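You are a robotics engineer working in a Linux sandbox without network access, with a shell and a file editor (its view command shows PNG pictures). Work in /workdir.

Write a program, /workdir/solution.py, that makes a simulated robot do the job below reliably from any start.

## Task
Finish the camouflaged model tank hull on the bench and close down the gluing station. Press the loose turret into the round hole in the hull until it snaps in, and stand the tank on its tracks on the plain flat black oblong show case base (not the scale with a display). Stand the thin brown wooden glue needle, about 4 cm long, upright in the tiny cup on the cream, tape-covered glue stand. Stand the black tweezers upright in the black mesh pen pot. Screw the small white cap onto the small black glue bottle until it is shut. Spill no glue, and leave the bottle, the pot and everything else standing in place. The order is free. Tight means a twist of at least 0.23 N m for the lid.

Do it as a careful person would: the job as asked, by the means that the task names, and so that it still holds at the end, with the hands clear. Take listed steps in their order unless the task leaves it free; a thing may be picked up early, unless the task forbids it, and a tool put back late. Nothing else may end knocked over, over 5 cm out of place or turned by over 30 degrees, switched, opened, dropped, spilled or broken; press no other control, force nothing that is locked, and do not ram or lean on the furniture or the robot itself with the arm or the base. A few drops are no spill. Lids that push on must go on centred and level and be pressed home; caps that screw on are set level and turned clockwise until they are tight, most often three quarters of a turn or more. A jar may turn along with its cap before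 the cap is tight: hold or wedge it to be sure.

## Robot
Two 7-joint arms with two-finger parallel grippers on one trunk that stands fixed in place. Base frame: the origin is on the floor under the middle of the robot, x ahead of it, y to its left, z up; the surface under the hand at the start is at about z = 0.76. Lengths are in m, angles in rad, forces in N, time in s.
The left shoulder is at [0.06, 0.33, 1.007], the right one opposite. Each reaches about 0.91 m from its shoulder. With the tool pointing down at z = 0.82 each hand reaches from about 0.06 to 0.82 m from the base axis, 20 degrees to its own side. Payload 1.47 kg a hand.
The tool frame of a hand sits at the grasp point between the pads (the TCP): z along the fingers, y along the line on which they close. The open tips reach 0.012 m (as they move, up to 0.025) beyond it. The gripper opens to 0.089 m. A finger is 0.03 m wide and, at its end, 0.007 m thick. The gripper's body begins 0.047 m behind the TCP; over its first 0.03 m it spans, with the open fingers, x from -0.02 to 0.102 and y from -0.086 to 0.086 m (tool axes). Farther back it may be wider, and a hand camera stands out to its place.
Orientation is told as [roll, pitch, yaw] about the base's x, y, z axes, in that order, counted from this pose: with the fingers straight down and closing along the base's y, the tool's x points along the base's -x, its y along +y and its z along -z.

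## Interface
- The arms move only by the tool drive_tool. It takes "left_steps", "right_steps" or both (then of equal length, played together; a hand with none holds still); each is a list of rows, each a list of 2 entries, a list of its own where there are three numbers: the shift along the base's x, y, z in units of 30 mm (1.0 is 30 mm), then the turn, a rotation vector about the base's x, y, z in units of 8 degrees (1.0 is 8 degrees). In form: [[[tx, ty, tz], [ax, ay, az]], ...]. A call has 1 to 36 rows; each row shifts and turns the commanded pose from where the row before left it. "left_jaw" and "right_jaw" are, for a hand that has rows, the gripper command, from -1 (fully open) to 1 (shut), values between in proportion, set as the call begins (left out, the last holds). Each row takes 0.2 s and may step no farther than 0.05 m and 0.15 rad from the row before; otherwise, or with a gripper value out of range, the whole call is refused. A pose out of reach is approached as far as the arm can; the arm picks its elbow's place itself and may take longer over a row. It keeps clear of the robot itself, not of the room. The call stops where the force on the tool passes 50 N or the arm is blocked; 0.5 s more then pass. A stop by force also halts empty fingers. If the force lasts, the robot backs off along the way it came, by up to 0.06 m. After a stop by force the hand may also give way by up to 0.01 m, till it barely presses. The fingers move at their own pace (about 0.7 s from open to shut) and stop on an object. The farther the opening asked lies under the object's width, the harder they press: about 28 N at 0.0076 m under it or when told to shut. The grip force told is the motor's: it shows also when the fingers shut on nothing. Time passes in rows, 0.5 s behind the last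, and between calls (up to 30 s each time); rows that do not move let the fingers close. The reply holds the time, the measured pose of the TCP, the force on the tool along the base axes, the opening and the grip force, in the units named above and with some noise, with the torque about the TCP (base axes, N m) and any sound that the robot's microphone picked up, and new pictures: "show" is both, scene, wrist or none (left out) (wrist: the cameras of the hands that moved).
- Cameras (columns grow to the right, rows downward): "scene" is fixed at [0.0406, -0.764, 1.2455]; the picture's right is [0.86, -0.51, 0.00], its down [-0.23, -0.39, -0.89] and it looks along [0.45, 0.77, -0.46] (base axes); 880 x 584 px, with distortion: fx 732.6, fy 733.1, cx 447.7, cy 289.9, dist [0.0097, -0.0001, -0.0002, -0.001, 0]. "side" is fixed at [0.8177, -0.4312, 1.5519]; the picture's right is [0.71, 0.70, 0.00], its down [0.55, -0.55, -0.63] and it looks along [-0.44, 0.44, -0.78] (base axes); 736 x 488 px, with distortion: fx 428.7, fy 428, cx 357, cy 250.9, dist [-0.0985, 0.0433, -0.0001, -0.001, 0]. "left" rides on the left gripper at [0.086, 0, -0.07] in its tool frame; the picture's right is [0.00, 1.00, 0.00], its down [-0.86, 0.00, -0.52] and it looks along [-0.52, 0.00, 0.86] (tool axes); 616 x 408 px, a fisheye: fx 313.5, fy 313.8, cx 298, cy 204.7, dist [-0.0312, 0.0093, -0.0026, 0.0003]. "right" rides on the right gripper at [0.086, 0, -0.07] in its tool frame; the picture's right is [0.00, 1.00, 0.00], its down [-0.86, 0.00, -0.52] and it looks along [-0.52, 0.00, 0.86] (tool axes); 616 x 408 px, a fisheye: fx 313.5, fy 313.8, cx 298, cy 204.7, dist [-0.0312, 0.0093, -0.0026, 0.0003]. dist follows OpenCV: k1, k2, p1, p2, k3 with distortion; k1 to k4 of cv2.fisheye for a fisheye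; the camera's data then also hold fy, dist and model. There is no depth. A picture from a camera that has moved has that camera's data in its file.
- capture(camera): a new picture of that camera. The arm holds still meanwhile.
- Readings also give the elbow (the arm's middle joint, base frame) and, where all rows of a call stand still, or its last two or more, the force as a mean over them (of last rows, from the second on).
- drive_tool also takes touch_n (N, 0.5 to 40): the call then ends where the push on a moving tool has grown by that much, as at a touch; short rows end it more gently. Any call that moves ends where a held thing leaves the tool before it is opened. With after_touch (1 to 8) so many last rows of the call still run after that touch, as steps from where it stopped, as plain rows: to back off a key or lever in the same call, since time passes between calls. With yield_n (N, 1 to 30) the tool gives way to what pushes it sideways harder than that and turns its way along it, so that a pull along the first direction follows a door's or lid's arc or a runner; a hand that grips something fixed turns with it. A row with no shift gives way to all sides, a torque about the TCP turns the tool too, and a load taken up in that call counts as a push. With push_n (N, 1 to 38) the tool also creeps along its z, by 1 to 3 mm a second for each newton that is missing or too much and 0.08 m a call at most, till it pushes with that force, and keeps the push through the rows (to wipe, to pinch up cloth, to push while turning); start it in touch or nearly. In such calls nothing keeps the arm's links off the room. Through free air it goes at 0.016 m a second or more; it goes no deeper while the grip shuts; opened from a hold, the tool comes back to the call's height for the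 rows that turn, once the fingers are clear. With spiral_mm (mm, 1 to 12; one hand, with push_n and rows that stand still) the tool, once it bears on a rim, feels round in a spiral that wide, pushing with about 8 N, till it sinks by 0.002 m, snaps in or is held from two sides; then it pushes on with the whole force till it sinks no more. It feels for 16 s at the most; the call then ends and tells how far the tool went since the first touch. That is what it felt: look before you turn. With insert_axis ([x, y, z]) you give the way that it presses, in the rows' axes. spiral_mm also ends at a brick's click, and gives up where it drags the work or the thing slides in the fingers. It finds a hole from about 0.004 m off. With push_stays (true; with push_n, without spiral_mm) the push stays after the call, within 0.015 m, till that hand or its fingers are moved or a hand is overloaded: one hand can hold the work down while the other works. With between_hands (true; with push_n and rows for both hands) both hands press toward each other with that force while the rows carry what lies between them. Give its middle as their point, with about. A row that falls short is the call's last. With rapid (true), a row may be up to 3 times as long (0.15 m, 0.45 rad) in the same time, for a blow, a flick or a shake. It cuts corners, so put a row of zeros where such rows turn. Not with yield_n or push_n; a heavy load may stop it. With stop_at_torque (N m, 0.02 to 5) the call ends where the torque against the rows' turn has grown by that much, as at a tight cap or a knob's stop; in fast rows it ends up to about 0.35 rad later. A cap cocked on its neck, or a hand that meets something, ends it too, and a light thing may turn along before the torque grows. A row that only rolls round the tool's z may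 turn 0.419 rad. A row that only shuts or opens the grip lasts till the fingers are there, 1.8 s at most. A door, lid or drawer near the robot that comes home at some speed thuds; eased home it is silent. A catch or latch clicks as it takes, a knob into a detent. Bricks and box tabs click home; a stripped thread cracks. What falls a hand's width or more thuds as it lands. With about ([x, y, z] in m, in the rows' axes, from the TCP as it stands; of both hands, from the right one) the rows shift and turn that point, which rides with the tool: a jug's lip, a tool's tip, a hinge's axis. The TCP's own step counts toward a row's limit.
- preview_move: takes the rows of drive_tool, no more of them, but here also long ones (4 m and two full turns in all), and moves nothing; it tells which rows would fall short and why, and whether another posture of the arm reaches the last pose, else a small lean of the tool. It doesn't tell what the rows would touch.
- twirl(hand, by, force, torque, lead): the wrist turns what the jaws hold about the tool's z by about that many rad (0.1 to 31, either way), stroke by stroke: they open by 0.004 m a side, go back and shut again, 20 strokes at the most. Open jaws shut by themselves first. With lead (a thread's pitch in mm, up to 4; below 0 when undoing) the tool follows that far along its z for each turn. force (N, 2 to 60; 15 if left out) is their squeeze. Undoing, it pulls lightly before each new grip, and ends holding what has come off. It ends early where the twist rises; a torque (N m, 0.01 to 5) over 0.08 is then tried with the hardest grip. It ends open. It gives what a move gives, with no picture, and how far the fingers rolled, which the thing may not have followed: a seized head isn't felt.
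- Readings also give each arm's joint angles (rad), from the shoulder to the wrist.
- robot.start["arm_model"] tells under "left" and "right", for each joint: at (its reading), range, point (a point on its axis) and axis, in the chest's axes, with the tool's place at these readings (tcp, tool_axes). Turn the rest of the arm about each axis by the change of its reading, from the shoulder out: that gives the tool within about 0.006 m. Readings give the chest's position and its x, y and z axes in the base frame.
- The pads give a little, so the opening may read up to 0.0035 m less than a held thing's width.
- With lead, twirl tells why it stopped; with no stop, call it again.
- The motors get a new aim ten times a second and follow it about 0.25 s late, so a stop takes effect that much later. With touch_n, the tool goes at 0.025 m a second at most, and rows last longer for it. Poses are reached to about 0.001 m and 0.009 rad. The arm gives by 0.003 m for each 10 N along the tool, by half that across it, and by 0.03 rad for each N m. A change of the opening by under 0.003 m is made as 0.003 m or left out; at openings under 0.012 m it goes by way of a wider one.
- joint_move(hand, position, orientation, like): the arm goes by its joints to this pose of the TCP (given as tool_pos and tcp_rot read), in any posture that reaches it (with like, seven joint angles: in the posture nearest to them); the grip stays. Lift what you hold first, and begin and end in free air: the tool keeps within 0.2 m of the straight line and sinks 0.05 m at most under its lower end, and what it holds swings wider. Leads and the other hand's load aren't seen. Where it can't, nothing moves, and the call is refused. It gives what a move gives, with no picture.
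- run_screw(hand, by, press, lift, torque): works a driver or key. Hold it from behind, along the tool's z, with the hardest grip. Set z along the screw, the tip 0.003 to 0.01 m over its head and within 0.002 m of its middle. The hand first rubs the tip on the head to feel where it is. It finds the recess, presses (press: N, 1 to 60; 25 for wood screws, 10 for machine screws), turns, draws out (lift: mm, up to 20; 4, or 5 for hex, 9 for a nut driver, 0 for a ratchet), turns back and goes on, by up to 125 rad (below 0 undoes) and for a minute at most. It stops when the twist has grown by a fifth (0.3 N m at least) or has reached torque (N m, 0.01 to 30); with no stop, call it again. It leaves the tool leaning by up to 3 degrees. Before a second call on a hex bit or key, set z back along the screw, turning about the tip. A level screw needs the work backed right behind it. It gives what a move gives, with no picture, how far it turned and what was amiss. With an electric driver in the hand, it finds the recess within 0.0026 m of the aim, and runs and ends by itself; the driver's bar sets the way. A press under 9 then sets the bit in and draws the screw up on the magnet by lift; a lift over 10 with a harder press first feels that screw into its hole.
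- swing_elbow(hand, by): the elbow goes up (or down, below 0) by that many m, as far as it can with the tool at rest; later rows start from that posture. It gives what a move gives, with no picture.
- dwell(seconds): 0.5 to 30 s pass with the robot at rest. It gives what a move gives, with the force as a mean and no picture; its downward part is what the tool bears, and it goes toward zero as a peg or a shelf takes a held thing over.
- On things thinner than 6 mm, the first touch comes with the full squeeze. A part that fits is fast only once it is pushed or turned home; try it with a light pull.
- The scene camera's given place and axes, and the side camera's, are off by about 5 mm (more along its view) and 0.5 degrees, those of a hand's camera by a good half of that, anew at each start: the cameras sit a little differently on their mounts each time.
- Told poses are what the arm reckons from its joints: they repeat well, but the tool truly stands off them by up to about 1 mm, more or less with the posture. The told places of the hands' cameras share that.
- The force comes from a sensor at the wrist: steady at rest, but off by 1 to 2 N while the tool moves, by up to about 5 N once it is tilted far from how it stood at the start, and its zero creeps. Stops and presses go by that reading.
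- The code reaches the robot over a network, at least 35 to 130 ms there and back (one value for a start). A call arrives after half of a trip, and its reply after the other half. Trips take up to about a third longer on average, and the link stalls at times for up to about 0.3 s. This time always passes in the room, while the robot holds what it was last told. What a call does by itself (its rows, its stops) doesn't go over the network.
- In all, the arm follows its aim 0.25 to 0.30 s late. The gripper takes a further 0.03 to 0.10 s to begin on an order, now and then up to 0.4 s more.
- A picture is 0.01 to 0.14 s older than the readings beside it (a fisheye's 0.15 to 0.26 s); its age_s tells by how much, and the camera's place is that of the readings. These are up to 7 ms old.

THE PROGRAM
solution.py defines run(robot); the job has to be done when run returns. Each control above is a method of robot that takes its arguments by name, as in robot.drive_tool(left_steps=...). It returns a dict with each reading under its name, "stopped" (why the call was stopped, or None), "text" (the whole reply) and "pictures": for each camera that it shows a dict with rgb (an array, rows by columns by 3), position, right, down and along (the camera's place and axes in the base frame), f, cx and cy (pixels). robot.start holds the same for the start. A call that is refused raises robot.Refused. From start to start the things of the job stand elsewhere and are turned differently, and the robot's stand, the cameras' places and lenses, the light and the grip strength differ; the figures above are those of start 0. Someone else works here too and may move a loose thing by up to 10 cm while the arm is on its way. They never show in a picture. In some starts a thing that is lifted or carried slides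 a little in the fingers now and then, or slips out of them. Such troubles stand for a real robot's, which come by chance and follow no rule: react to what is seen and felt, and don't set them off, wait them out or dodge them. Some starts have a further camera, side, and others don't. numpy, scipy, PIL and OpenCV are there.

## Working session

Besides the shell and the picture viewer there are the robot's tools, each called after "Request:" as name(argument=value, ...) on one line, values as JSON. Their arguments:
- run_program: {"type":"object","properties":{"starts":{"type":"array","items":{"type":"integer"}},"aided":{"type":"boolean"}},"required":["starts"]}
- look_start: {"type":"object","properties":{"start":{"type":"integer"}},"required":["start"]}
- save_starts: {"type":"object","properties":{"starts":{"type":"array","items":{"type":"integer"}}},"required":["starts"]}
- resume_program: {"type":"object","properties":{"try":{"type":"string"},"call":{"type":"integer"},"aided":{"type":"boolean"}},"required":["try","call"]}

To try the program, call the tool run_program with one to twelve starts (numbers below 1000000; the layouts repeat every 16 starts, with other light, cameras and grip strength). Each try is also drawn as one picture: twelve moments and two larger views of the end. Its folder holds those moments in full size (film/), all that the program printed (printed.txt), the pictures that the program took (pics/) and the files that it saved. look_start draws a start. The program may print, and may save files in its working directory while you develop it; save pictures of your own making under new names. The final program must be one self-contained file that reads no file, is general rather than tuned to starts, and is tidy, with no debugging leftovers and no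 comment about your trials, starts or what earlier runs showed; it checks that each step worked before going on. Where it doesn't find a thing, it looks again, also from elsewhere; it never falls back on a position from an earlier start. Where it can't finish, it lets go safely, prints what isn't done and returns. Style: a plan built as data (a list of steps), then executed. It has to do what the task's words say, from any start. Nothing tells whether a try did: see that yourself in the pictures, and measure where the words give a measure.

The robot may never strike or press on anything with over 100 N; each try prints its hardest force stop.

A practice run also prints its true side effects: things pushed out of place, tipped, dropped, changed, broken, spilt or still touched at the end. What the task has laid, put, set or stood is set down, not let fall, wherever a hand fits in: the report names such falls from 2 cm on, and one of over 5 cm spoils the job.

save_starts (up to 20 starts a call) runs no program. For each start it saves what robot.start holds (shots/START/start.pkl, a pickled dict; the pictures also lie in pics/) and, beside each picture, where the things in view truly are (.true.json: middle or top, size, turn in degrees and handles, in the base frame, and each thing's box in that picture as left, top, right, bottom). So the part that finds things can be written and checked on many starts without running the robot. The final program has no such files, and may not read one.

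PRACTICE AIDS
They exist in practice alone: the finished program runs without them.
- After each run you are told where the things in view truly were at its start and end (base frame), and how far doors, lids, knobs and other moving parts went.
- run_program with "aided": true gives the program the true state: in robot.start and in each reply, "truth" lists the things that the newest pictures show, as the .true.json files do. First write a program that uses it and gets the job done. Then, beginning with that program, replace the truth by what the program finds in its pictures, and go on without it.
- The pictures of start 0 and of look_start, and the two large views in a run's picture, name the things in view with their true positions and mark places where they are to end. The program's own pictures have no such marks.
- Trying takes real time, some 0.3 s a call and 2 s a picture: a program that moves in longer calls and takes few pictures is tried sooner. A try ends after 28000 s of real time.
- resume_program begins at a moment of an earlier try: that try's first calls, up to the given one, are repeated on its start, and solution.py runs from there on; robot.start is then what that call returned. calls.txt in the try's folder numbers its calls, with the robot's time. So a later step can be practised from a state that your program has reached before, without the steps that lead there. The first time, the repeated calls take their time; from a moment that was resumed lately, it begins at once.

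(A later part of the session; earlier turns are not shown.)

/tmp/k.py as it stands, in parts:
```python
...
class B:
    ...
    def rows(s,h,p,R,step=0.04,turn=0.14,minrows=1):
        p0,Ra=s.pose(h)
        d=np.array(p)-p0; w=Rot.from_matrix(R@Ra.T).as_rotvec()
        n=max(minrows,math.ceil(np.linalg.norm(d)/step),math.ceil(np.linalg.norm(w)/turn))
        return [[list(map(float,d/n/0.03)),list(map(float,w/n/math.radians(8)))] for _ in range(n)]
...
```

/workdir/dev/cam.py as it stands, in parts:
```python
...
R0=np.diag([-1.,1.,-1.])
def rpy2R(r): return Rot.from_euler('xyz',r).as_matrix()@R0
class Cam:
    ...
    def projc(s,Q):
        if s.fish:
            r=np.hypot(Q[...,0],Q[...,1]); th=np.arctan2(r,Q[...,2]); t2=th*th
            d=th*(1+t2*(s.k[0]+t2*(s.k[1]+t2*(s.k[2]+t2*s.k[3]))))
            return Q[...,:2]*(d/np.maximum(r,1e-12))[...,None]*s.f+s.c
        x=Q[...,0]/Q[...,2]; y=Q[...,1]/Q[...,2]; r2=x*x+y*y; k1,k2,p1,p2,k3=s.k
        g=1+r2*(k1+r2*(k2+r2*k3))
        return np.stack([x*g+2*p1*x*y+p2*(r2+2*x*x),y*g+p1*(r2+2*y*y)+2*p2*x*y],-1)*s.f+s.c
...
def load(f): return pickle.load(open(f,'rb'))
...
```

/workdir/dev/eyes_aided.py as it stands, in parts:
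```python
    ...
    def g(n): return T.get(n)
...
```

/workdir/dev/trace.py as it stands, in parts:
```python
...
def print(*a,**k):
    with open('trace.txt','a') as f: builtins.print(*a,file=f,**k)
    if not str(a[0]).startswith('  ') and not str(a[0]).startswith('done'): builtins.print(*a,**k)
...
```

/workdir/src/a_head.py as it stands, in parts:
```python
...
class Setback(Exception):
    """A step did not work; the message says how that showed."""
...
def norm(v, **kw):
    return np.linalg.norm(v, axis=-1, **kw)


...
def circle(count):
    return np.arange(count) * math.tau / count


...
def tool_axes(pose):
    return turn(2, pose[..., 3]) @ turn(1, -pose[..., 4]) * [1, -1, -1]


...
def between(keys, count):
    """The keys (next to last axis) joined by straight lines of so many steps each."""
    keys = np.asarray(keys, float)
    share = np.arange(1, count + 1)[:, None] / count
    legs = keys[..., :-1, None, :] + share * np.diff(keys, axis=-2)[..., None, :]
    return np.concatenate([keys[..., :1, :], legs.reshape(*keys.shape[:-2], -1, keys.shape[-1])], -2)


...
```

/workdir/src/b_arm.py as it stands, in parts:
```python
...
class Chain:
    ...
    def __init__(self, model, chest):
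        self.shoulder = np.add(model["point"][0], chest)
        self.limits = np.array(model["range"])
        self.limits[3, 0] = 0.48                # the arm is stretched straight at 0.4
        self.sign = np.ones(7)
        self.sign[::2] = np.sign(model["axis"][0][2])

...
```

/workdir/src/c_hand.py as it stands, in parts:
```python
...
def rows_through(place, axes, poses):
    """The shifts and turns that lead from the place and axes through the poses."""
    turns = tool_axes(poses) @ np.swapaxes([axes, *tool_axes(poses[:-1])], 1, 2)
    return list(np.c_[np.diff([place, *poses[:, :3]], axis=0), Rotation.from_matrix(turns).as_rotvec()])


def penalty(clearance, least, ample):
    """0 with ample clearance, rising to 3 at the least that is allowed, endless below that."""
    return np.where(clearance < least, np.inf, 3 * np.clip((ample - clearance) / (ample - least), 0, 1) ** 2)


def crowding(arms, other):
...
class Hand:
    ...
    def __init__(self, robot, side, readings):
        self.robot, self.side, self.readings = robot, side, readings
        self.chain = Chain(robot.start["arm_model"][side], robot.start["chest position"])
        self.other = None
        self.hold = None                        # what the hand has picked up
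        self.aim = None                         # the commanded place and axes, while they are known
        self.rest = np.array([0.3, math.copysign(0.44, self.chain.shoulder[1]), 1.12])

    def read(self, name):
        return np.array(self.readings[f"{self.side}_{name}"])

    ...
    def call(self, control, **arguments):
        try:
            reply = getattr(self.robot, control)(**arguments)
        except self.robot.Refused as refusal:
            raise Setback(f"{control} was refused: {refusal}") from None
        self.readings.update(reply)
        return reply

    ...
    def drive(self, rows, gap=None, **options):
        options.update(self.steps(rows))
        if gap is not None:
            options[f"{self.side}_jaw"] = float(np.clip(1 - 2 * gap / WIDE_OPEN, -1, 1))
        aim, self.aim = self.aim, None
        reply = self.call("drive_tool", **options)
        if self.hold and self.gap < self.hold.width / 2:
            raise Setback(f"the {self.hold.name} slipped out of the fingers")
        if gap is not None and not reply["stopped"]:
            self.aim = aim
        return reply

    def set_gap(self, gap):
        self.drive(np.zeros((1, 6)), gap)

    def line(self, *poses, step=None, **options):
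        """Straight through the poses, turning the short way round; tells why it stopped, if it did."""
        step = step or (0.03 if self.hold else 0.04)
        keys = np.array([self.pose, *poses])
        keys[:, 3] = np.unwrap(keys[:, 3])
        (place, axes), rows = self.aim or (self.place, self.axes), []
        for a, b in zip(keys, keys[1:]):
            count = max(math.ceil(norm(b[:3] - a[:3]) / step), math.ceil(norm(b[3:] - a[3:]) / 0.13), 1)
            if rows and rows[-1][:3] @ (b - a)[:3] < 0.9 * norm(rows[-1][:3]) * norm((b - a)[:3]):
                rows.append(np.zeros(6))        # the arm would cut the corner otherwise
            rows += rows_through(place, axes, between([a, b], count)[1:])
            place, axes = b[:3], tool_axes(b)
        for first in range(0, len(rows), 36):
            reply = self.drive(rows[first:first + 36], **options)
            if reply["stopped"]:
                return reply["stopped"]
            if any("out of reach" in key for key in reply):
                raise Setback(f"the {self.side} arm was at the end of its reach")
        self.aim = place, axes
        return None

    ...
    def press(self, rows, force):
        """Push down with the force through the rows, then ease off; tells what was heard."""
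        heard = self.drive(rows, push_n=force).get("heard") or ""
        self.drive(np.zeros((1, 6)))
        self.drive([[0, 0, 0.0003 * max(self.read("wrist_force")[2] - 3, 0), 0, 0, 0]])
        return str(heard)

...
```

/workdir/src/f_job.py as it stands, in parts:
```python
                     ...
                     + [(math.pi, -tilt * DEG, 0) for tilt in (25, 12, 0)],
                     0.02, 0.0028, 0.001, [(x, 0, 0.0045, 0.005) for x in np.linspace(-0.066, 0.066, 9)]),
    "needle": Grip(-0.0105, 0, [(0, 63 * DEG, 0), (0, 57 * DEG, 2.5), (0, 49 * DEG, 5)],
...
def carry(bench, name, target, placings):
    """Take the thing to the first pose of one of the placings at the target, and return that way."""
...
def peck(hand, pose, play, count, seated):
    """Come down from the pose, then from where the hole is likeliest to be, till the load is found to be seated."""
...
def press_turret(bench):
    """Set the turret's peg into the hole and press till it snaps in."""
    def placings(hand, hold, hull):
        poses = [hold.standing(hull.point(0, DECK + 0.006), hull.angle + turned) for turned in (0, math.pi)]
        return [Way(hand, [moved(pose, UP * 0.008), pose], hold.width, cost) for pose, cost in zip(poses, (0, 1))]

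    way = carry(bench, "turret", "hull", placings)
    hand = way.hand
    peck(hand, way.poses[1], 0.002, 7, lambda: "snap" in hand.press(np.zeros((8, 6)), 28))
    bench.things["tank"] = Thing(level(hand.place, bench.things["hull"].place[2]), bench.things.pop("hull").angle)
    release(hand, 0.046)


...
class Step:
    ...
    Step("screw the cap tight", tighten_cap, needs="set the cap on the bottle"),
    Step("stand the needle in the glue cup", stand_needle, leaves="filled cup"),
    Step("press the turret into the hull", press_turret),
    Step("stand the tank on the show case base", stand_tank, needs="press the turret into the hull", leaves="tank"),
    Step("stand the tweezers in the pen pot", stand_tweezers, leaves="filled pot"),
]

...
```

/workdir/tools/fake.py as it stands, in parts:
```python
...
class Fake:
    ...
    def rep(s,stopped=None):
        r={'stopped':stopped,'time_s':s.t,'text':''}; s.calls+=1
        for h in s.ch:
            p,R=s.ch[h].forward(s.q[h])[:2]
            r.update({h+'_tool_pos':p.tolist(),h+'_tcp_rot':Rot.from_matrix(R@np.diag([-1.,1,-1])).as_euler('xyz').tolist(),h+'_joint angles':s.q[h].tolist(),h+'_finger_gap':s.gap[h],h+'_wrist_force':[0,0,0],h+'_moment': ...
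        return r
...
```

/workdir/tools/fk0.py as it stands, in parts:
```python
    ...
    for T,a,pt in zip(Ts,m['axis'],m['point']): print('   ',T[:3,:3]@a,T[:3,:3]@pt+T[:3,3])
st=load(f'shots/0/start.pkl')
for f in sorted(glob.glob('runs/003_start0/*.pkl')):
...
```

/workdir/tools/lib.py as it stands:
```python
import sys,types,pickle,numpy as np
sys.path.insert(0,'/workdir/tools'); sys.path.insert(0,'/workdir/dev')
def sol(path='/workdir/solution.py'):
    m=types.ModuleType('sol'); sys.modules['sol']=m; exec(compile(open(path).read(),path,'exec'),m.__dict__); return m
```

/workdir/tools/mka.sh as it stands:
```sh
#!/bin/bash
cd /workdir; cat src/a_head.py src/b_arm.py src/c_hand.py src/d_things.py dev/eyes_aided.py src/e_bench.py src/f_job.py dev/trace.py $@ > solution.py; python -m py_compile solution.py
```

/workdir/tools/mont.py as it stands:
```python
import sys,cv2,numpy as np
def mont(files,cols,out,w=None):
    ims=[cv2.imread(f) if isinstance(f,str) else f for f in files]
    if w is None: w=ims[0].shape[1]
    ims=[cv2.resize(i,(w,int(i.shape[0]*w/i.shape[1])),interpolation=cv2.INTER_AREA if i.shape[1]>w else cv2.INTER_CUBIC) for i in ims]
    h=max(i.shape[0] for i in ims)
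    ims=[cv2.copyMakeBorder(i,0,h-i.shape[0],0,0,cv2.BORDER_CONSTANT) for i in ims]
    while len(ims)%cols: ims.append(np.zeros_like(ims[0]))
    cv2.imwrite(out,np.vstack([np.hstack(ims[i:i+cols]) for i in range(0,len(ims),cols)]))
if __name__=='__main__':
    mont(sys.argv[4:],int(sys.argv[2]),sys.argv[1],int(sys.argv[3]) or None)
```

Request:
run_program(starts=[9], aided=true)

```text
start 9: the program ran to its end; ended at 124 s after 122 calls; force stops 0; side effects: none; picture: runs/036_start9/film.png
truly, at the start (base frame, m): model tank hull middle [0.413, 0.074, 0.771], turned -10.0 degrees; case top [0.38, 0.22, 0.772], turned -90.0 degrees; glue needle middle [0.323, 0.125, 0.762], turned -90.0 degrees; glue cup top [0.381, -0.041, 0.779], turned -90.0 degrees; black tweezers middle [0.321, -0.26, 0.764], turned -177.0 degrees; pen pot top [0.696, -0.252, 0.764], turned -102.0 degrees; lens glue bottle middle [0.555, -0.163, 0.796], turned 74.0 degrees; curing box power switch middle [0.545, -0.365, 0.866], turned to 8.0 degrees (shut 8.0, open -8.0); lid middle [0.53, -0.22, 0.768], turned -90.0 degrees; used foil sheet middle [0.41, -0.212, 0.76], its own corners [[0.359, -0.193, 0.76], [0.373, -0.251, 0.76], [0.46, -0.231, 0.76], [0.447, -0.172, 0.76]], 100% lying open; holographic foil sheet middle [0.395, -0.141, 0.76], its own corners [[0.332, -0.115, 0.76], [0.349, -0.192, 0.765], [0.458, -0.168, 0.76], [0.441, -0.09, 0.76]], 100% lying open; clear backing film middle [0.338, -0.196, 0.76], its own corners [[0.321, -0.174, 0.76], [0.334, -0.223, 0.76], [0.355, -0.217, 0.76], [0.342, -0.169, 0.76]], 100% lying open; black tweezers leaf middle [0.329, -0.264, 0.764], turned to -0.0 degrees (shut 0.0, open 2.0); model road wheel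 middle [0.434, -0.08, 0.766], turned 83.0 degrees; model hatch middle [0.42, -0.079, 0.765], turned 3.0 degrees; small parts tin middle [0.43, -0.066, 0.769], turned -90.0 degrees
truly, at the end (base frame, m): model tank hull middle [0.413, 0.074, 0.771], turned -10.0 degrees; case top [0.38, 0.22, 0.772], turned -90.0 degrees; glue needle middle [0.323, 0.125, 0.762], turned -90.0 degrees; glue cup top [0.381, -0.041, 0.779], turned -90.0 degrees; black tweezers middle [0.321, -0.26, 0.764], turned -177.0 degrees; pen pot top [0.696, -0.252, 0.764], turned -102.0 degrees; lens glue bottle middle [0.555, -0.163, 0.796], turned 74.0 degrees; show case middle [0.38, 0.22, 0.766], turned -90.0 degrees; nearly empty bag of model parts middle [0.375, 0.354, 0.765]; dusting brush middle [0.512, 0.345, 0.765], turned -86.0 degrees; model stowage box middle [0.455, 0.03, 0.761], turned 20.0 degrees; foil snippet middle [0.466, 0.008, 0.76], its own corners [[0.458, 0.017, 0.76], [0.456, 0.001, 0.76], [0.474, -0.001, 0.76], [0.476, 0.015, 0.76]], 100% lying open; grey turret tray middle [0.635, 0.215, 0.768], turned -90.0 degrees; foil snippet middle [0.465, -0.012, 0.76], its own corners [[0.455, -0.008, 0.76], [0.457, -0.02, 0.76], [0.475, -0.016, 0.76], [0.473, -0.004, 0.76]], 100% lying open; foil offcut middle [0.508, 0.001, 0.76], its own corners [[0.48, 0.041, 0.76], [0.489, -0.043, 0.76], [0.533, -0.039, 0.76], [0.535, 0.047, 0.76]], 100% lying open; taped glue stand middle [0.377, -0.039, 0.779], turned -97.0 degrees
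truly, parts that move: curing box power switch turns from 8 (shut) to -8 (open) degrees: 8 at the start, 8 to 8 on the way, 8 at the end; black tweezers leaf turns from 0 (shut) to 2 (open) degrees: -0 at the start, -0 to -0 on the way, -0 at the end; curing box start button slides from 0 (shut) to 4 (open) mm: -0 at the start, -0 to -0 on the way, -0 at the end
arr [-0.1 -0.5 -0.6] [-0.  -0.4] [-0.2 -0.6] [-0.1 -0.4] [-0.4 -0.5] [-0.3 -0.3] | [-0.3 -0.1] [-0.4 -0.5] [-0.1 -0.6] [0.1 0.6] [-0.   0.6] |
  small [ 0.9 -0.7 -1.3] [0.5 0.8 0.4] [-0.8  0.6 -0.2] [-0.6 -1.1  0.3] [2.5 0.  0.1] [-2.5  0.1 -0.3]
arr [-0.2 -0.1  0.9] [-0.3 -0.3] [-0.2 -0.1] [-0.1 -0.4] [-0.1 -0.3] [-0.2  0.1] | [-0.6  0.1] [ 0.4 -0.5] [-0.   0.8] [ 0.6 -0.5] [-0.3  0.2] |
  small [ 1.2  0.3 -1. ] [-0.1  1.1  1. ] [-0.9 -0.9 -0.3] [-0.6 -0.7  0.1] [ 2.6 -0.4 -0.1] [-2.   0.5  0.2]
arr [-0.7 -0.6 -1. ] [-0.5 -0.4] [-0.3 -0.5] [-0.4 -0.6] [-0.4 -0.6] [-0.4 -0.5] | [-0.3 -0.3] [-0.3 -0.6] [0.2 0.4] [0.4 0.3] [-0.2 -0.7] |
  small [ 0.   0.1 -0.2] [ 0.7  1.4 -0.1] [-1.3 -0.2 -0.1] [ 0.6 -1.5 -0.1] [2.  0.7 0.5] [-2.3  0.3 -0.5]
arr [-1.1  0.  -0.3] [-1.   0.1] [-1.1  0. ] [-1.1  0. ] [-1.  0.] [-1.2  0.1] | [-0.9 -0.2] [-0.2 -0.7] [0.7 0.6] [-1.1 -0.2] [0.7 0.5] |
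  small [ 0.8 -0.7  0. ] [ 0.6  1.1 -0.3] [-0.9  0.1  0. ] [-0.7 -0.7  0.1] [ 2.5 -0.2  0. ] [-2.3  0.1 -0.2]
arr [ 0.6 -0.3  0.5] [ 0.7 -0.5] [ 0.7 -0.6] [ 0.4 -0.7] [ 0.7 -0.5] [ 0.6 -0.3] | [ 0.2 -0.5] [ 0.3 -0.5] [0.1 0.9] [-0.5 -0.1] [ 0.4 -0.8] |
  small [ 0.6  1.2 -0.8] [0.5 0.8 1.1] [-1.7 -0.6 -0.4] [0.1 0.2 0. ] [ 2.5 -0.3  0.1] [-1.8 -0.4 -0.4]
arr [-0.  -0.7  0.2] [-0.2 -0.8] [-0.1 -0.5] [ 0.1 -0.8] [ 0.1 -0.6] [-0.1 -0.5] | [-0.6 -0.5] [0.8 0. ] [-0.4  0.5] [ 0.4 -0.7] [-0.5  0.3] |
  small [ 0.9 -0.5 -0.3] [0.8 1.1 0.1] [-1.   0.4  0. ] [-0.7 -1.1 -0.2] [2.2 0.  0. ] [-2.2  0.1  0.3]
```

```bash
cd /workdir; cat > tools/moved.py <<'EOF'
import pickle,glob,json,numpy as np,sys
for run in sorted(glob.glob('runs/03[015]_start*')):
    s=run.split('start')[-1]; T0={}
    for f in glob.glob(f'shots/{s}/**/*.true.json',recursive=True):
        d=json.load(open(f)); d=d if isinstance(d,list) else d.get('things',d)
        for t in d:
            T0[t['name']+('' if 'centre' in t else '^')]=t
    first={}
    for f in sorted(glob.glob(run+'/0*_v.pkl'))[:8]:
        for t in pickle.load(open(f,'rb'))['state']['truth']:
            k=t['name']+('' if 'centre' in t else '^'); p=t.get('centre',t.get('top'))
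            if k in T0 and p is not None and k not in first:
                q=T0[k].get('centre',T0[k].get('top')); first[k]=np.linalg.norm(np.subtract(p,q))
    print(run,len(first),{k:round(v,3) for k,v in first.items() if v>0.003})
EOF
python tools/moved.py; grep -h '^      \[' runs/03[015]_start*/trace.txt 2>/dev/null | grep -v -E 'lid:|glue needle|model turret|tweezers|tank hull|glue bottle' | cut -c1-150 | head -30
```

```text
runs/030_start1 15 {'model stowage box': np.float64(0.107), 'model road wheel': np.float64(0.239)}
runs/031_start2 15 {'model road wheel': np.float64(0.036)}
runs/031_start3 14 {}
runs/031_start5 15 {'foil snippet': np.float64(0.02)}
runs/031_start6 15 {'model stowage box': np.float64(0.101), 'model road wheel': np.float64(0.053), 'model hatch': np.float64(0.023)}
runs/035_start10 16 {}
runs/035_start11 16 {}
runs/035_start12 16 {}
runs/035_start13 15 {'foil snippet': np.float64(0.02)}
runs/035_start14 13 {'foil snippet': np.float64(0.02), 'model road wheel': np.float64(0.037)}
runs/035_start15 15 {'foil snippet': np.float64(0.02)}
runs/035_start4 15 {'model road wheel': np.float64(0.249)}
runs/035_start5 15 {'foil snippet': np.float64(0.02)}
runs/035_start6 15 {'model stowage box': np.float64(0.101), 'model road wheel': np.float64(0.053), 'model hatch': np.float64(0.023)}
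runs/035_start7 16 {}
runs/035_start8 16 {}
runs/035_start9 15 {'model road wheel': np.float64(0.053)}
      [31 t=366] small parts tin: [0.38, -0.016, 0.769] -90.0 -> [0.385, -0.016, 0.769] -86.0 tilt 0
```

```bash
cd /workdir; python - <<'EOF'
import re,pickle
s=open('src/c_hand.py').read()
old='''    """The shifts and turns that lead from the place and axes through the poses."""
    turns = tool_axes(poses) @ np.swapaxes([axes, *tool_axes(poses[:-1])], 1, 2)
    return list(np.c_[np.diff([place, *poses[:, :3]], axis=0), Rotation.from_matrix(turns).as_rotvec()])
'''
new='''    """The shifts and turns that lead from the place and axes through the poses."""
    turns = tool_axes(poses) @ np.swapaxes([axes, *tool_axes(poses[:-1])], 1, 2)
    return np.c_[np.diff([place, *poses[:, :3]], axis=0), Rotation.from_matrix(turns).as_rotvec()]


def in_short_rows(rows):
    """The same motion, with rows that are too long for the robot cut into equal parts."""
    parts = np.maximum(np.ceil(np.maximum(norm(rows[:, :3]) / 0.049, norm(rows[:, 3:]) / 0.148)), 1).astype(int)
    return list(np.repeat(rows / parts[:, None], parts, 0))
'''
assert old in s; s=s.replace(old,new)
old="            rows += rows_through(place, axes, between([a, b], count)[1:])\n"
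new="            rows += in_short_rows(rows_through(place, axes, between([a, b], count)[1:]))\n"
assert old in s; s=s.replace(old,new)
old='''        reply = self.call("drive_tool", **options)
        if self.hold and self.gap < self.hold.width / 2:
            raise Setback(f"the {self.hold.name} slipped out of the fingers")
        if gap'''
new='''        reply = self.call("drive_tool", **options)
        self.check_hold()
        if gap'''
assert old in s; s=s.replace(old,new)
old='''    def set_gap(self, gap):'''
new='''    def check_hold(self):
        if self.hold and self.gap < self.hold.width / 2:
            lost, self.hold = self.hold.name, None
            raise Setback(f"the {lost} slipped out of the fingers")

    def set_gap(self, gap):'''
assert old in s; s=s.replace(old,new)
old='''        self.aim = None
        if reply["stopped"]:
            raise Setback(f"the {self.side} arm was {reply['stopped']}")
'''
new='''        self.aim = None
        self.check_hold()
        if reply["stopped"]:
            raise Setback(f"the {self.side} arm was {reply['stopped']}")
'''
assert old in s; s=s.replace(old,new)
open('src/c_hand.py','w').write(s)
d=pickle.load(open('shots/0/start.pkl','rb')); print(d['arm_model']['left']['range'])
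EOF
grep -n -i -B2 -A12 'slip\|left the tool' runs/035_start10/trace.txt | cut -c1-220 | head -70; grep -n -i 'left the tool' runs/*/calls.txt | cut -c1-260 | head
```

```text
[[-3.05433, 3.05433], [-2.02458, 2.05949], [-3.05433, 3.05433], [-0.05236, 3.15905], [-3.05433, 3.05433], [-1.65806, 3.10669], [-3.05433, 3.05433]]
74-   touch True [ 0.2189 -0.1284  0.7854] [-98.   0.] aim z 0.7812 F [0.2 0.3 0.8] gap 0.0195
75-   shut left 0.0029 [ 0.2186 -0.1286  0.7848] [-98.   0.] F [ 0.7 -0.4  1.2]
76:setback, stand the tweezers in the pen pot: the left arm was stopped (left hand): the held thing left the tool; the commanded pose is now the measured one
77-   reach () left [0.3  0.44 1.12] [225.  31.] ->  cost 0.0 cpu 0.1 t 339
78-   reach () left [0.3566 0.3566 0.9757] [225.  31.] ->  cost 0.0 cpu 0.1 t 343
79-      [25 t=343] black tweezers: [0.227, -0.072, 0.764] 82.0 -> [0.321, -0.087, 0.765] 62.0 tilt 0
80-   reach () left [0.58   0.3677 0.9757] [270.  31.] ->  cost 0.0 cpu 0.1 t 346
81-   reach () left [0.58   0.1377 0.9757] [270.  31.] ->  cost 0.0 cpu 0.1 t 349
82-   reach () left [0.3566 0.1266 0.9757] [225.  31.] ->  cost 0.0 cpu 0.1 t 352
83-   reach () left [0.3  0.44 1.12] [225.  31.] ->  cost 0.0 cpu 0.1 t 356
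84-   reach () right [ 0.3566 -0.3566  0.9757] [135.  31.] ->  cost 0.0 cpu 0.1 t 359
85-   reach () right [ 0.58   -0.3677  0.9757] [90. 31.] ->  cost 0.0 cpu 0.1 t 362
86-   reach () right [ 0.58   -0.1377  0.9757] [90. 31.] ->  cost 0.0 cpu 0.1 t 366
87-      [31 t=366] small parts tin: [0.38, -0.016, 0.769] -90.0 -> [0.385, -0.016, 0.769] -86.0 tilt 0
88-   reach () right [ 0.3566 -0.1266  0.9757] [135.  31.] ->  cost 0.0 cpu 0.1 t 370
```

```bash
cd /workdir; cat tools/fakeall.sh tools/fake2.py; grep -h "shut\|tweezers" runs/035_start*/trace.txt | grep -A1 "reach ('tweezers" | cut -c1-170 | head -50
```

```text
#!/bin/bash
cd /workdir; export OMP_NUM_THREADS=1; python tools/fake2.py 0 1 2 3 4 5 6 7 > /tmp/fa.txt 2>&1 &
python tools/fake2.py 8 9 10 11 12 13 14 15 > /tmp/fb.txt 2>&1; wait; grep -h "START\|setback\|not done\|Error" /tmp/fa.txt /tmp/fb.txt
"""kinematic dry run of the aided program"""
import sys,os,time,pickle,glob,json,numpy as np
sys.path.insert(0,'/workdir/tools')
from lib import sol
from fake import Fake
def run(start):
    m=sol(); f=Fake(m.__dict__,start,verbose=False); T={t['name']+('' if 'centre' in t else '^'):t for t in f.start['truth']}
    cup=np.array(T['glue cup^']['top'])
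    T.setdefault('lid',dict(name='lid',centre=list(cup+[0.149,-0.179,-0.011]),yaw=0,tilt=0,foot_top_z=[0.76,0.776]))
    T.setdefault('model turret',dict(name='model turret',centre=list(cup+[0.254,0.308,-0.006]),yaw=-89,tilt=0,foot_top_z=[0.764,0.782]))
    T.setdefault('curing box',dict(name='curing box',centre=list(cup+[0.219,-0.389,0.033]),yaw=-89,tilt=0))
    f.capture=lambda camera:{'pictures':{camera:{}},'truth':list(T.values())}
    d0=f.drive_tool; W={0.033:0.0172,0.042:0.0335,0.046:0.0335,0.02:0.002,0.0135:0.0035,0.04:0.0265,0.028:0.0172}
    def drive(**k):
        old=dict(f.gap); r=d0(**k)
        for h in('left','right'):
            if k.get(h+'_jaw')==1: f.gap[h]=r[h+'_finger_gap']=W[round(old[h],4)]
        if 'touch_n' in k: r['stopped']='touch'
        if 'push_n' in k: r['heard']='snap'
        return r
    f.drive_tool=drive
    c=[0]
    def twist(h,a): c[0]+=1; return 0.3*(c[0]%3!=1)
    m.twist=twist; m.SHOOT=False
    def confirm(self,name): self.view_from_above(self.hands,self.things[name].place)
    m.Bench.confirm=confirm
    t0=m.true_thing
    m.true_thing=lambda T,n:t0(T,n)
    os.makedirs('/tmp/fk',exist_ok=True); cwd=os.getcwd(); os.chdir('/tmp/fk'); t=time.process_time()
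    try: m.run(f)
    finally: os.chdir(cwd)
    print('START',start,'cpu %.0f'%(time.process_time()-t),'calls',f.calls,'jmoves',len(f.log),'time %.0f'%f.t)
for s in sys.argv[1:]: run(int(s))
   reach ('tweezers',) left [ 0.2322 -0.0347  0.8257] [262.  31.] -> [ 0.2192 -0.1275  0.7852] [262.   0.] cost 0.0 cpu 1.6 t 319
   shut left 0.0029 [ 0.2186 -0.1286  0.7848] [-98.   0.] F [ 0.7 -0.4  1.2]
--
   reach ('tweezers',) left [ 0.3387 -0.0537  0.8257] [242.  31.] -> [ 0.296  -0.134   0.7891] [242. -25.] cost 0.0 cpu 0.7 t 388
   shut left 0.0029 [ 0.2965 -0.1346  0.79  ] [-118.  -25.] F [1.2 0.2 3.1]
--
   reach ('tweezers',) right [ 0.222  -0.2671  0.8257] [-58.  31.] -> [ 0.2138 -0.2539  0.7891] [-58.  25.] cost 0.0 cpu 1.0 t 383
   shut right 0.0024 [ 0.2135 -0.2544  0.7889] [-58.  25.] F [ 0.  -0.2  2.2]
--
   reach ('tweezers',) right [ 0.2471 -0.1775  0.8257] [126.  31.] -> [ 0.2602 -0.1954  0.789 ] [126.  38.] cost 0.0 cpu 2.5 t 302
   shut right 0.0019 [ 0.2613 -0.1955  0.789 ] [126.  38.] F [1.4 1.  1.7]
--
   reach ('tweezers',) right [ 0.2819 -0.2495  0.8257] [-10.  31.] -> [ 0.2666 -0.2468  0.7891] [-10.  25.] cost 0.0 cpu 0.8 t 291
setback, stand the tweezers in the pen pot: the right arm was at the end of its reach
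   reach ('tweezers',) right [ 0.2819 -0.2495  0.8257] [-10.  31.] -> [ 0.2729 -0.2479  0.7877] [-10.  12.] cost 0.0 cpu 0.7 t 324
   shut right 0.003 [ 0.2723 -0.248   0.7873] [-11.  12.] F [0.2 0.5 2.3]
--
   reach ('tweezers',) right [ 0.1977 -0.1715  0.8257] [-85.  31.] -> [ 0.1953 -0.1435  0.7875] [-85.  50.] cost 0.0 cpu 2.8 t 395
   shut right 0.0021 [ 0.1957 -0.1418  0.7873] [-85.  51.] F [ 1.3 -0.2  3.1]
--
   reach ('tweezers',) right [ 0.2747 -0.2635  0.8257] [-85.  31.] -> [ 0.2728 -0.2414  0.789 ] [-85.  38.] cost 0.0 cpu 0.5 t 265
   shut right 0.0021 [ 0.2727 -0.241   0.7887] [-85.  38.] F [1.  0.8 2.3]
--
   reach ('tweezers',) right [ 0.3555 -0.2633  0.8257] [175.  31.] -> [ 0.3776 -0.2652  0.789 ] [175.  38.] cost 0.0 cpu 2.7 t 289
   shut right 0.0019 [ 0.3778 -0.2652  0.7894] [175.  38.] F [0.4 1.1 2.4]
--
   reach ('tweezers',) right [ 0.3299 -0.2059  0.8257] [-115.   31.] -> [ 0.3418 -0.1804  0.7875] [-115.   50.] cost 0.0 cpu 1.3 t 356
   shut right 0.002 [ 0.3421 -0.1797  0.7868] [-115.   50.] F [0.2 0.8 2.1]
--
   reach ('tweezers',) left [ 0.2322 -0.0847  0.8257] [262.  31.] -> [ 0.2192 -0.1775  0.7852] [262.   0.] cost 0.0 cpu 1.1 t 310
   shut left 0.0025 [ 0.2192 -0.178   0.7844] [-98.  -0.] F [-0.6 -0.5  1.4]
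--
   reach ('tweezers',) right [ 0.2644 -0.2762  0.8257] [-30.  31.] -> [ 0.2565 -0.2716  0.7877] [-30.  12.] cost 0.0 cpu 1.4 t 290
   shut right 0.0032 [ 0.2566 -0.27    0.7876] [-30.  12.] F [0.5 1.3 2. ]
--
   reach ('tweezers',) right [ 0.3586 -0.258   0.8257] [-177.   31.] -> [ 0.3808 -0.2569  0.789 ] [-177.   38.] cost 0.0 cpu 2.9 t 450
   shut right 0.002 [ 0.381  -0.257   0.7897] [-177.   38.] F [0.3 0.3 2.2]
```

```bash
cd /workdir; python - <<'EOF'
s=open('src/c_hand.py').read()
old='''            lost, self.hold = self.hold.name, None
            raise Setback(f"the {lost} slipped out of the fingers")
'''
new='''            raise Setback(f"the {self.hold.name} slipped out of the fingers")
'''
assert old in s; s=s.replace(old,new)
open('src/c_hand.py','w').write(s)
s=open('src/b_arm.py').read()
old="        self.limits[3, 0] = 0.48                # the arm is stretched straight at 0.4\n"
new="        self.limits[3] = 0.48, 3.02             # the elbow is neither stretched straight nor folded flat\n"
assert old in s; s=s.replace(old,new)
open('src/b_arm.py','w').write(s)
s=open('src/f_job.py').read()
old='''    way = carry(bench, "turret", "hull", placings)
    hand = way.hand
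    peck(hand, way.poses[1], 0.002, 7, lambda: "snap" in hand.press(np.zeros((8, 6)), 28))
'''
new='''    def snapped():
        return hand.place[2] < deck - 0.003 and any("snap" in hand.press(np.zeros((12, 6)), 36) for _ in range(3))

    way = carry(bench, "turret", "hull", placings)
    hand, deck = way.hand, way.poses[1][2] - 0.0065
    peck(hand, way.poses[1], 0.0012, 25, snapped)
'''
assert old in s; s=s.replace(old,new)
old="0.02, 0.0028, 0.001, [(x"
new="0.02, 0.0028, -0.0005, [(x"
assert old in s; s=s.replace(old,new)
old='''    Step("stand the needle in the glue cup", stand_needle, leaves="filled cup"),
'''
new='''    Step("stand the tweezers in the pen pot", stand_tweezers, leaves="filled pot"),
'''+old
s=s.replace('''    Step("stand the tweezers in the pen pot", stand_tweezers, leaves="filled pot"),
''','').replace(old,new)
open('src/f_job.py','w').write(s)
EOF
tools/mka.sh; sed -i 's/if .touch_n. in k: r\[.stopped.\]=.touch./if "touch_n" in k: r["stopped"]="touch"/' tools/fake2.py; time tools/fakeall.sh
```

```text
START 0 cpu 19 calls 154 jmoves 36 time 279
setback, stand the tweezers in the pen pot: no arm can get there
setback, stand the tweezers in the pen pot: no arm can get there
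setback, stand the tweezers in the pen pot: no arm can get there
setback, stand the tweezers in the pen pot: no arm can get there
not done: stand the tweezers in the pen pot
START 1 cpu 23 calls 118 jmoves 21 time 218
START 2 cpu 15 calls 155 jmoves 39 time 288
START 3 cpu 20 calls 130 jmoves 18 time 247
START 4 cpu 22 calls 146 jmoves 32 time 277
START 5 cpu 19 calls 133 jmoves 21 time 252
START 6 cpu 25 calls 137 jmoves 23 time 255
START 7 cpu 29 calls 141 jmoves 26 time 262
setback, stand the tweezers in the pen pot: no arm can get there
setback, stand the tweezers in the pen pot: no arm can get there
setback, stand the tweezers in the pen pot: no arm can get there
setback, stand the tweezers in the pen pot: no arm can get there
not done: stand the tweezers in the pen pot
START 8 cpu 16 calls 121 jmoves 22 time 222
START 9 cpu 26 calls 156 jmoves 40 time 290
setback, stand the needle in the glue cup: no arm can get there
setback, stand the needle in the glue cup: no arm can get there
setback, stand the needle in the glue cup: no arm can get there
setback, stand the needle in the glue cup: no arm can get there
not done: stand the needle in the glue cup
START 10 cpu 22 calls 132 jmoves 31 time 244
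START 11 cpu 31 calls 137 jmoves 25 time 267
START 12 cpu 25 calls 145 jmoves 30 time 274
setback, stand the tweezers in the pen pot: no arm can get there
setback, stand the tweezers in the pen pot: no arm can get there
setback, stand the needle in the glue cup: no arm can get there
setback, stand the needle in the glue cup: no arm can get there
setback, stand the tweezers in the pen pot: no arm can get there
setback, stand the tweezers in the pen pot: no arm can get there
setback, stand the needle in the glue cup: no arm can get there
setback, stand the needle in the glue cup: no arm can get there
not done: stand the tweezers in the pen pot
not done: stand the needle in the glue cup
START 13 cpu 15 calls 106 jmoves 22 time 188
setback, stand the needle in the glue cup: no arm can get there
setback, stand the needle in the glue cup: no arm can get there
setback, stand the needle in the glue cup: no arm can get there
setback, stand the needle in the glue cup: no arm can get there
not done: stand the needle in the glue cup
START 14 cpu 23 calls 125 jmoves 25 time 229
START 15 cpu 20 calls 143 jmoves 29 time 264
real	2m59.854s
user	5m44.441s
sys	0m5.109s
```

```bash
cd /workdir; python - <<'EOF'
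s=open('src/b_arm.py').read()
new="        self.limits[3, 0] = 0.48                # the arm is stretched straight at 0.4\n"
old="        self.limits[3] = 0.48, 3.02             # the elbow is neither stretched straight nor folded flat\n"
assert old in s; s=s.replace(old,new)
open('src/b_arm.py','w').write(s)
EOF
tools/mka.sh; time tools/fakeall.sh
```

```text
START 0 cpu 22 calls 151 jmoves 34 time 276
setback, stand the tweezers in the pen pot: no arm can get there
setback, stand the tweezers in the pen pot: no arm can get there
START 1 cpu 27 calls 144 jmoves 29 time 264
START 2 cpu 33 calls 154 jmoves 38 time 284
START 3 cpu 25 calls 133 jmoves 20 time 247
START 4 cpu 22 calls 145 jmoves 31 time 271
START 5 cpu 20 calls 133 jmoves 21 time 251
START 6 cpu 29 calls 127 jmoves 16 time 244
START 7 cpu 22 calls 139 jmoves 24 time 255
START 8 cpu 14 calls 160 jmoves 41 time 287
START 9 cpu 32 calls 156 jmoves 40 time 286
START 10 cpu 29 calls 154 jmoves 36 time 279
START 11 cpu 24 calls 144 jmoves 29 time 266
START 12 cpu 25 calls 137 jmoves 23 time 259
START 13 cpu 14 calls 159 jmoves 42 time 285
START 14 cpu 19 calls 154 jmoves 37 time 279
START 15 cpu 18 calls 135 jmoves 22 time 252
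real	3m23.546s
user	6m11.045s
sys	0m6.073s
```

```bash
cd /workdir; cat > /tmp/f1.py <<'EOF'
import sys; sys.path.insert(0,'dev'); sys.path.insert(0,'tools')
from cam import *
from mont import mont
import glob
ims=[]
for run in ['035_start4','035_start7','035_start12']:
    fs=sorted(glob.glob(f'runs/{run}/0*_v.pkl'))[:8]
    for part in (fs[:4],fs[4:]):
        m=np.max([load(f)['rgb'] for f in part],0)[230:]
        ims.append((255*(m/255.)**0.6).astype(np.uint8)[...,::-1].copy())
mont(ims,2,'view/a.png',616)
EOF
python /tmp/f1.py; cat tools/ba.py | head -60
```

```text
import sys,glob; sys.path.insert(0,'dev')
from cam import *
from scipy.optimize import least_squares
def feats(c):
    half,res=0.25,0.0007; C=[0.35,0.0]
    im,uv=c.ortho(C,half,res,0.76)
    m=((uv[...,0]>30)&(uv[...,0]<585)&(uv[...,1]>5)&(uv[...,1]<250)|((uv[...,0]>205)&(uv[...,0]<395)&(uv[...,1]>5)&(uv[...,1]<380))).astype(np.uint8)
    g=cv2.cvtColor(im,cv2.COLOR_RGB2GRAY)
    k,d=cv2.SIFT_create(contrastThreshold=0.015).detectAndCompute(g,cv2.erode(m,np.ones((9,9))))
    xy=np.array([p.pt for p in k])-0.25; P=np.c_[C[0]-half+xy[:,1]*res,C[1]-half+xy[:,0]*res,np.full(len(xy),0.76)]
    return P,c.proj(P),d
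def calib(files):
    pics=[load(f) for f in files]; cams=[Cam(p) for p in pics]; F=[feats(c) for c in cams]
    M=[]
    for i in range(len(F)):
        for j in range(i):
            if np.linalg.norm(cams[i].p-cams[j].p)<0.03: continue
            for a,b in cv2.BFMatcher().knnMatch(F[i][2],F[j][2],k=2):
                if a.distance<0.75*b.distance and np.linalg.norm(F[i][0][a.queryIdx]-F[j][0][a.trainIdx])<0.02:
                    M.append((i,j,*F[i][1][a.queryIdx],*F[j][1][a.trainIdx]))
    M=np.array(M); I=M[:,0].astype(int); J=M[:,1].astype(int); print(len(M),'matches')
    ra=cams[0].rayc(M[:,2:4]); rb=cams[0].rayc(M[:,4:6]); n=len(cams)
    def res(x,free):
        cs=[Cam(p,x[:6]) for p in pics]; R=np.array([c.R for c in cs]); P=np.array([c.p for c in cs])
        if free: 
            e=x[7:].reshape(n,6); P=P+e[:,:3]; R=Rot.from_rotvec(e[:,3:]).as_matrix()@R
        d=np.einsum('nij,nj->ni',R[I],ra); X=P[I]+d*((x[6]-P[I][:,2])/d[:,2])[:,None]
        r=(cams[0].projc(np.einsum('nji,nj->ni',R[J],X-P[J]))-M[:,4:6])/0.5
        q=(r*r).sum(1,keepdims=True); r=(r*np.sqrt(np.log1p(q)/q)).ravel()
        if free: r=np.r_[r,(e/[.0004,.0004,.0004,.001,.001,.001]).ravel()*2]
        return r
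    x=least_squares(res,np.r_[np.zeros(6),0.76],args=(0,),x_scale=1e-3).x
    print('mount mm',np.round(x[:3]*1e3,2),'deg',np.round(np.degrees(x[3:6]),3),'z',x[6],'med',np.median(abs(res(x,0))))
    y=least_squares(res,np.r_[x,np.zeros(6*n)],args=(1,),x_scale=1e-3).x
    print('mount mm',np.round(y[:3]*1e3,2),'deg',np.round(np.degrees(y[3:6]),3),'z',y[6],'med',np.median(abs(res(y,1))))
    e=y[7:].reshape(n,6); np.set_printoptions(suppress=True); print(np.round(np.c_[e[:,:3]*1e3,np.degrees(e[:,3:])],2))
    return y[:7]
if __name__=='__main__':
    for t in 'LR':
        x=calib(sorted(glob.glob(f'{sys.argv[1]}/*cal{t}.pkl'))); np.save(f'view/cal{t}.npy',x)
```

View /workdir/view/a.png

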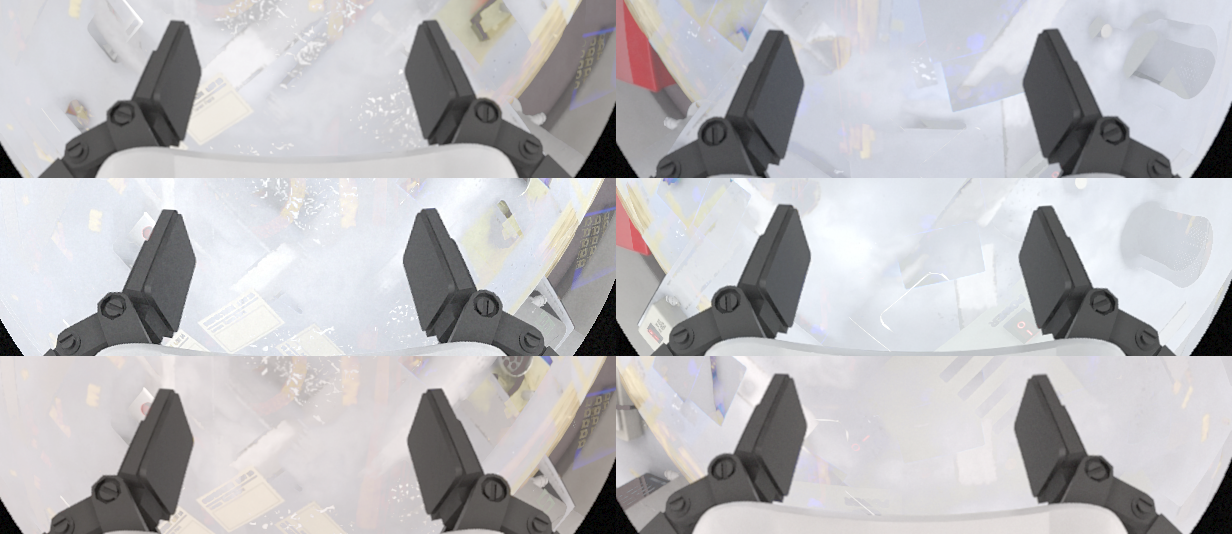

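```bash
cd /workdir; cat > /tmp/f2.py <<'EOF'
import sys; sys.path.insert(0,'dev'); sys.path.insert(0,'tools')
from cam import *
from mont import mont
import glob
from scipy import ndimage
from scipy.optimize import least_squares
np.set_printoptions(suppress=True,linewidth=150)
def sdf(pics):
    b=np.max([p['rgb'].max(2) for p in pics],0).astype(np.float32)
    ref=np.median(b[260:370,230:370]); dark=np.percentile(b[280:350,140:200],15)
    big=cv2.resize(b,None,fx=3,fy=3,interpolation=cv2.INTER_CUBIC)<(ref+dark)/2
    return (ndimage.distance_transform_edt(~big)-ndimage.distance_transform_edt(big))/3,b
def toolcam(p):
    st=p['state']; h=p['side']; A=rpy2R(st[h+'_tcp_rot']); c=Cam(p)
    return A.T@(c.p-np.array(st[h+'_tool_pos'])),A.T@c.R,c
def edges(k):
    yi,yo,zt,xn,xf=k
    E=[((xn,yi+.002,zt),(xn,yo-.0015,zt),4),((xn-.004,yi,zt),(xf+.003,yi,zt),8),((xf,yi,zt-.004),(xf,yi,zt-.033),8),((xn,yo,zt-.002),(xn,yo,zt-.011),5)]
    P=np.vstack([np.linspace(a,b,n) for a,b,n in E]); return np.vstack([P,P*[1,-1,1]])
def proj(P,p0,R0,c,x): return c.projc((P-p0-R0@x[:3])@(R0@Rot.from_rotvec(x[3:]).as_matrix()))
def look(S,uv): return ndimage.map_coordinates(S,[uv[...,1]*3+1,uv[...,0]*3+1],order=1,mode='nearest')
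def fit(S,p0,R0,c,k):
    P=edges(k); g=np.mgrid[-6:7,-6:7,-3:4].reshape(3,-1).T*[.0015,.0015,.003]
    uv=c.projc((P-p0)@R0-g[:,None]); x=np.r_[g[np.minimum(abs(look(S,uv)),4).mean(1).argmin()],0,0,0]
    f=lambda x:np.r_[look(S,proj(P,p0,R0,c,x))/0.5,x/([.004]*3+[.004]*3)]
    r=least_squares(f,x,x_scale=1e-3,loss='soft_l1',diff_step=None); return r.x,r.fun[:-6]*0.5
if __name__=='__main__':
    k=[.0444,.0514,.0124,.015,-.015]; res=[]; ims=[]; X=[]
    for run in sorted(glob.glob('runs/03[015]_start*')):
        fs=sorted(glob.glob(f'{run}/0*_v.pkl'))[:8]
        for part in (fs[:4],fs[4:]):
            pics=[load(f) for f in part]; S,b=sdf(pics); p0,R0,c=toolcam(pics[0])
            x,r=fit(S,p0,R0,c,k); res.append(r); X.append(x)
            print(run[5:],pics[0]['side'],np.round(x*1000,1),'rms %.2f'%np.sqrt((r**2).mean()),np.round(p0,4),pics[0]['state'][pics[0]['side']+'_finger_gap'])
            if len(ims)<2:
                im=cv2.resize((255*(b/255)**.6).astype(np.uint8),None,fx=3,fy=3,interpolation=cv2.INTER_CUBIC); im=cv2.cvtColor(im,cv2.COLOR_GRAY2BGR)
                for u in proj(edges(k),p0,R0,c,x): cv2.circle(im,tuple(np.round(u*3+1).astype(int)),2,(0,0,255),-1)
                ims.append(im[690:1200,300:1530])
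    res=np.array(res); print(np.round(res.mean(0).reshape(2,-1),2)); print(np.round(res.std(0).reshape(2,-1),2)); print(np.round(np.mean(X,0)*1000,2),np.round(np.std(X,0)*1000,2))
    cv2.imwrite('view/a.png',np.vstack(ims))
EOF
python /tmp/f2.py
```

```text
030_start1 left [ 0.1 -2.4  6.7 -0.4 -0.4 -0.2] rms 0.56 [ 0.0862 -0.0003 -0.0694] 0.0887
030_start1 right [ 1.6 -0.   6.2 -1.7 -0.8  1.7] rms 0.46 [ 0.0861 -0.0001 -0.0699] 0.0887
031_start2 left [ 4.9 -3.9  0.2 -0.9  0.7  0.1] rms 0.50 [ 0.0858  0.0001 -0.0696] 0.0887
031_start2 right [-0.7  0.6 -0.7 -1.3  1.   0.1] rms 0.48 [ 0.086  -0.0005 -0.0698] 0.0887
031_start3 left [-1.3 -2.  -3.   0.1  1.   0.2] rms 0.47 [ 0.0859 -0.     -0.0692] 0.0887
031_start3 right [-0.8 -2.1  2.6 -6.6  1.  -1.4] rms 0.47 [ 0.0862 -0.0006 -0.0697] 0.0887
031_start5 left [ 0.3 -3.9  7.1 -4.4 -1.6 -5.7] rms 0.52 [ 0.0862 -0.     -0.0694] 0.0888
031_start5 right [ 0.5 -0.9 -2.4 -2.4 -2.7 -3.7] rms 0.50 [ 0.0861  0.0002 -0.0694] 0.0888
031_start6 left [-0.1  1.3  4.4 -0.7  3.1 -0.4] rms 0.56 [ 0.0859 -0.0001 -0.0696] 0.0888
031_start6 right [-2.5 -0.5 -1.7 -5.9 -1.  -1.6] rms 0.51 [ 0.0862  0.0003 -0.0697] 0.0888
035_start10 left [-2.2 -1.6  7.7 -4.7  1.1 -0.6] rms 0.62 [ 0.0857 -0.0003 -0.0694] 0.0888
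035_start10 right [-0.6  1.3  0.1 -6.8 -1.4 -4.3] rms 0.45 [ 0.0863 -0.     -0.0694] 0.0888
035_start11 left [ 0.3 -0.7  6.3 -4.3  2.7 -3.3] rms 0.55 [ 0.0862 -0.0001 -0.0697] 0.0888
035_start11 right [-1.6 -4.1 -0.2 -3.9 -1.3 -1.5] rms 0.45 [ 0.0861 -0.0001 -0.0696] 0.0888
035_start12 left [-0.5 -1.9  2.3 -0.  -1.8 -1.1] rms 0.43 [ 0.0863 -0.0003 -0.0691] 0.0889
035_start12 right [ 0.7  2.4 -3.   0.1  5.9 -0.1] rms 0.44 [ 0.086   0.0002 -0.0696] 0.0889
035_start13 left [ 2.4 -1.9 -2.4 -1.9  3.8  0.3] rms 0.50 [ 0.0862 -0.0002 -0.0691] 0.0889
035_start13 right [ 0.1 -3.2  7.7 -0.8  0.6 -0.7] rms 0.50 [ 0.0862  0.0001 -0.0695] 0.0889
035_start14 left [-0.4 -0.9 -2.1 -0.8  0.3  1.3] rms 0.57 [ 0.0862  0.0001 -0.0692] 0.0888
035_start14 right [ 1.6 -0.1  6.4 -0.4  2.4  0.9] rms 0.58 [ 0.0863  0.0008 -0.0695] 0.0888
035_start15 left [-0.3 -1.5  5.4  0.2  3.7  1.3] rms 0.49 [ 0.0863  0.0002 -0.0693] 0.0888
035_start15 right [-2.8 -3.8 -4.  -0.6  2.1 -0.4] rms 0.45 [ 0.086   0.0004 -0.0695] 0.0888
035_start4 left [-2.5  0.7 -5.8 -0.8 -0.3  0.1] rms 0.45 [ 0.0857  0.0002 -0.0696] 0.0888
035_start4 right [ 0.8 -0.6  5.2 -2.4  1.1  1.5] rms 0.55 [ 0.086  -0.0003 -0.0696] 0.0888
035_start5 left [-0.2 -3.5  7.  -1.8  0.3 -7.4] rms 0.48 [ 0.0863  0.     -0.0693] 0.0888
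035_start5 right [ 0.7 -1.  -2.5 -4.2 -3.6 -2.6] rms 0.49 [ 0.0861  0.0003 -0.0692] 0.0888
035_start6 left [-0.   1.5  4.3 -0.6  0.4 -3.2] rms 0.50 [ 0.0862 -0.0001 -0.0693] 0.0888
035_start6 right [-2.6 -0.3 -1.9 -2.7 -0.2 -3.1] rms 0.53 [ 0.0861  0.0003 -0.0697] 0.0888
035_start7 left [-0.5 -3.1 -2.4 -1.2  3.3  3.2] rms 0.45 [ 0.0854 -0.     -0.0693] 0.0889
035_start7 right [-0.2 -1.3 -1.9 -2.7 -0.7 -6.6] rms 0.44 [ 0.0858 -0.0003 -0.0694] 0.0889
035_start8 left [ 2.8 -1.3  3.  -1.1  3.4  1.6] rms 0.52 [ 0.0863 -0.0004 -0.0693] 0.0888
035_start8 right [ 0.6  1.9  4.1 -3.3  2.1 -1.5] rms 0.54 [ 0.0864  0.0001 -0.0697] 0.0888
035_start9 left [ 1.   0.1 -6.4 -0.2  0.7  1.4] rms 0.46 [ 0.086  -0.0002 -0.069 ] 0.0888
035_start9 right [ 0.1 -1.5  3.  -1.7  3.1  0.8] rms 0.54 [ 0.0859  0.0001 -0.0698] 0.0888
[[ 0.85  0.87  0.83  0.83 -0.43 -0.43 -0.34 -0.41 -0.4  -0.39 -0.29 -0.3   0.05  0.13  0.16  0.09  0.04 -0.05  0.06  0.07 -0.41 -0.45 -0.56 -0.54
  -0.63]
 [ 0.68  0.68  0.65  0.61 -0.61 -0.55 -0.51 -0.43 -0.4  -0.29 -0.29 -0.25  0.28  0.21  0.21  0.21  0.12  0.04  0.06 -0.04 -0.35 -0.37 -0.37 -0.45
  -0.51]]
[[0.32 0.28 0.34 0.27 0.23 0.19 0.2  0.22 0.2  0.19 0.22 0.22 0.21 0.26 0.18 0.27 0.22 0.19 0.21 0.19 0.28 0.23 0.24 0.23 0.25]
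 [0.24 0.23 0.24 0.23 0.17 0.24 0.26 0.16 0.17 0.21 0.2  0.19 0.21 0.23 0.25 0.23 0.26 0.24 0.21 0.21 0.31 0.32 0.34 0.3  0.34]]
[-0.04 -1.12  1.45 -2.09  0.82 -1.03] [1.58 1.74 4.19 1.94 2.05 2.43]
```

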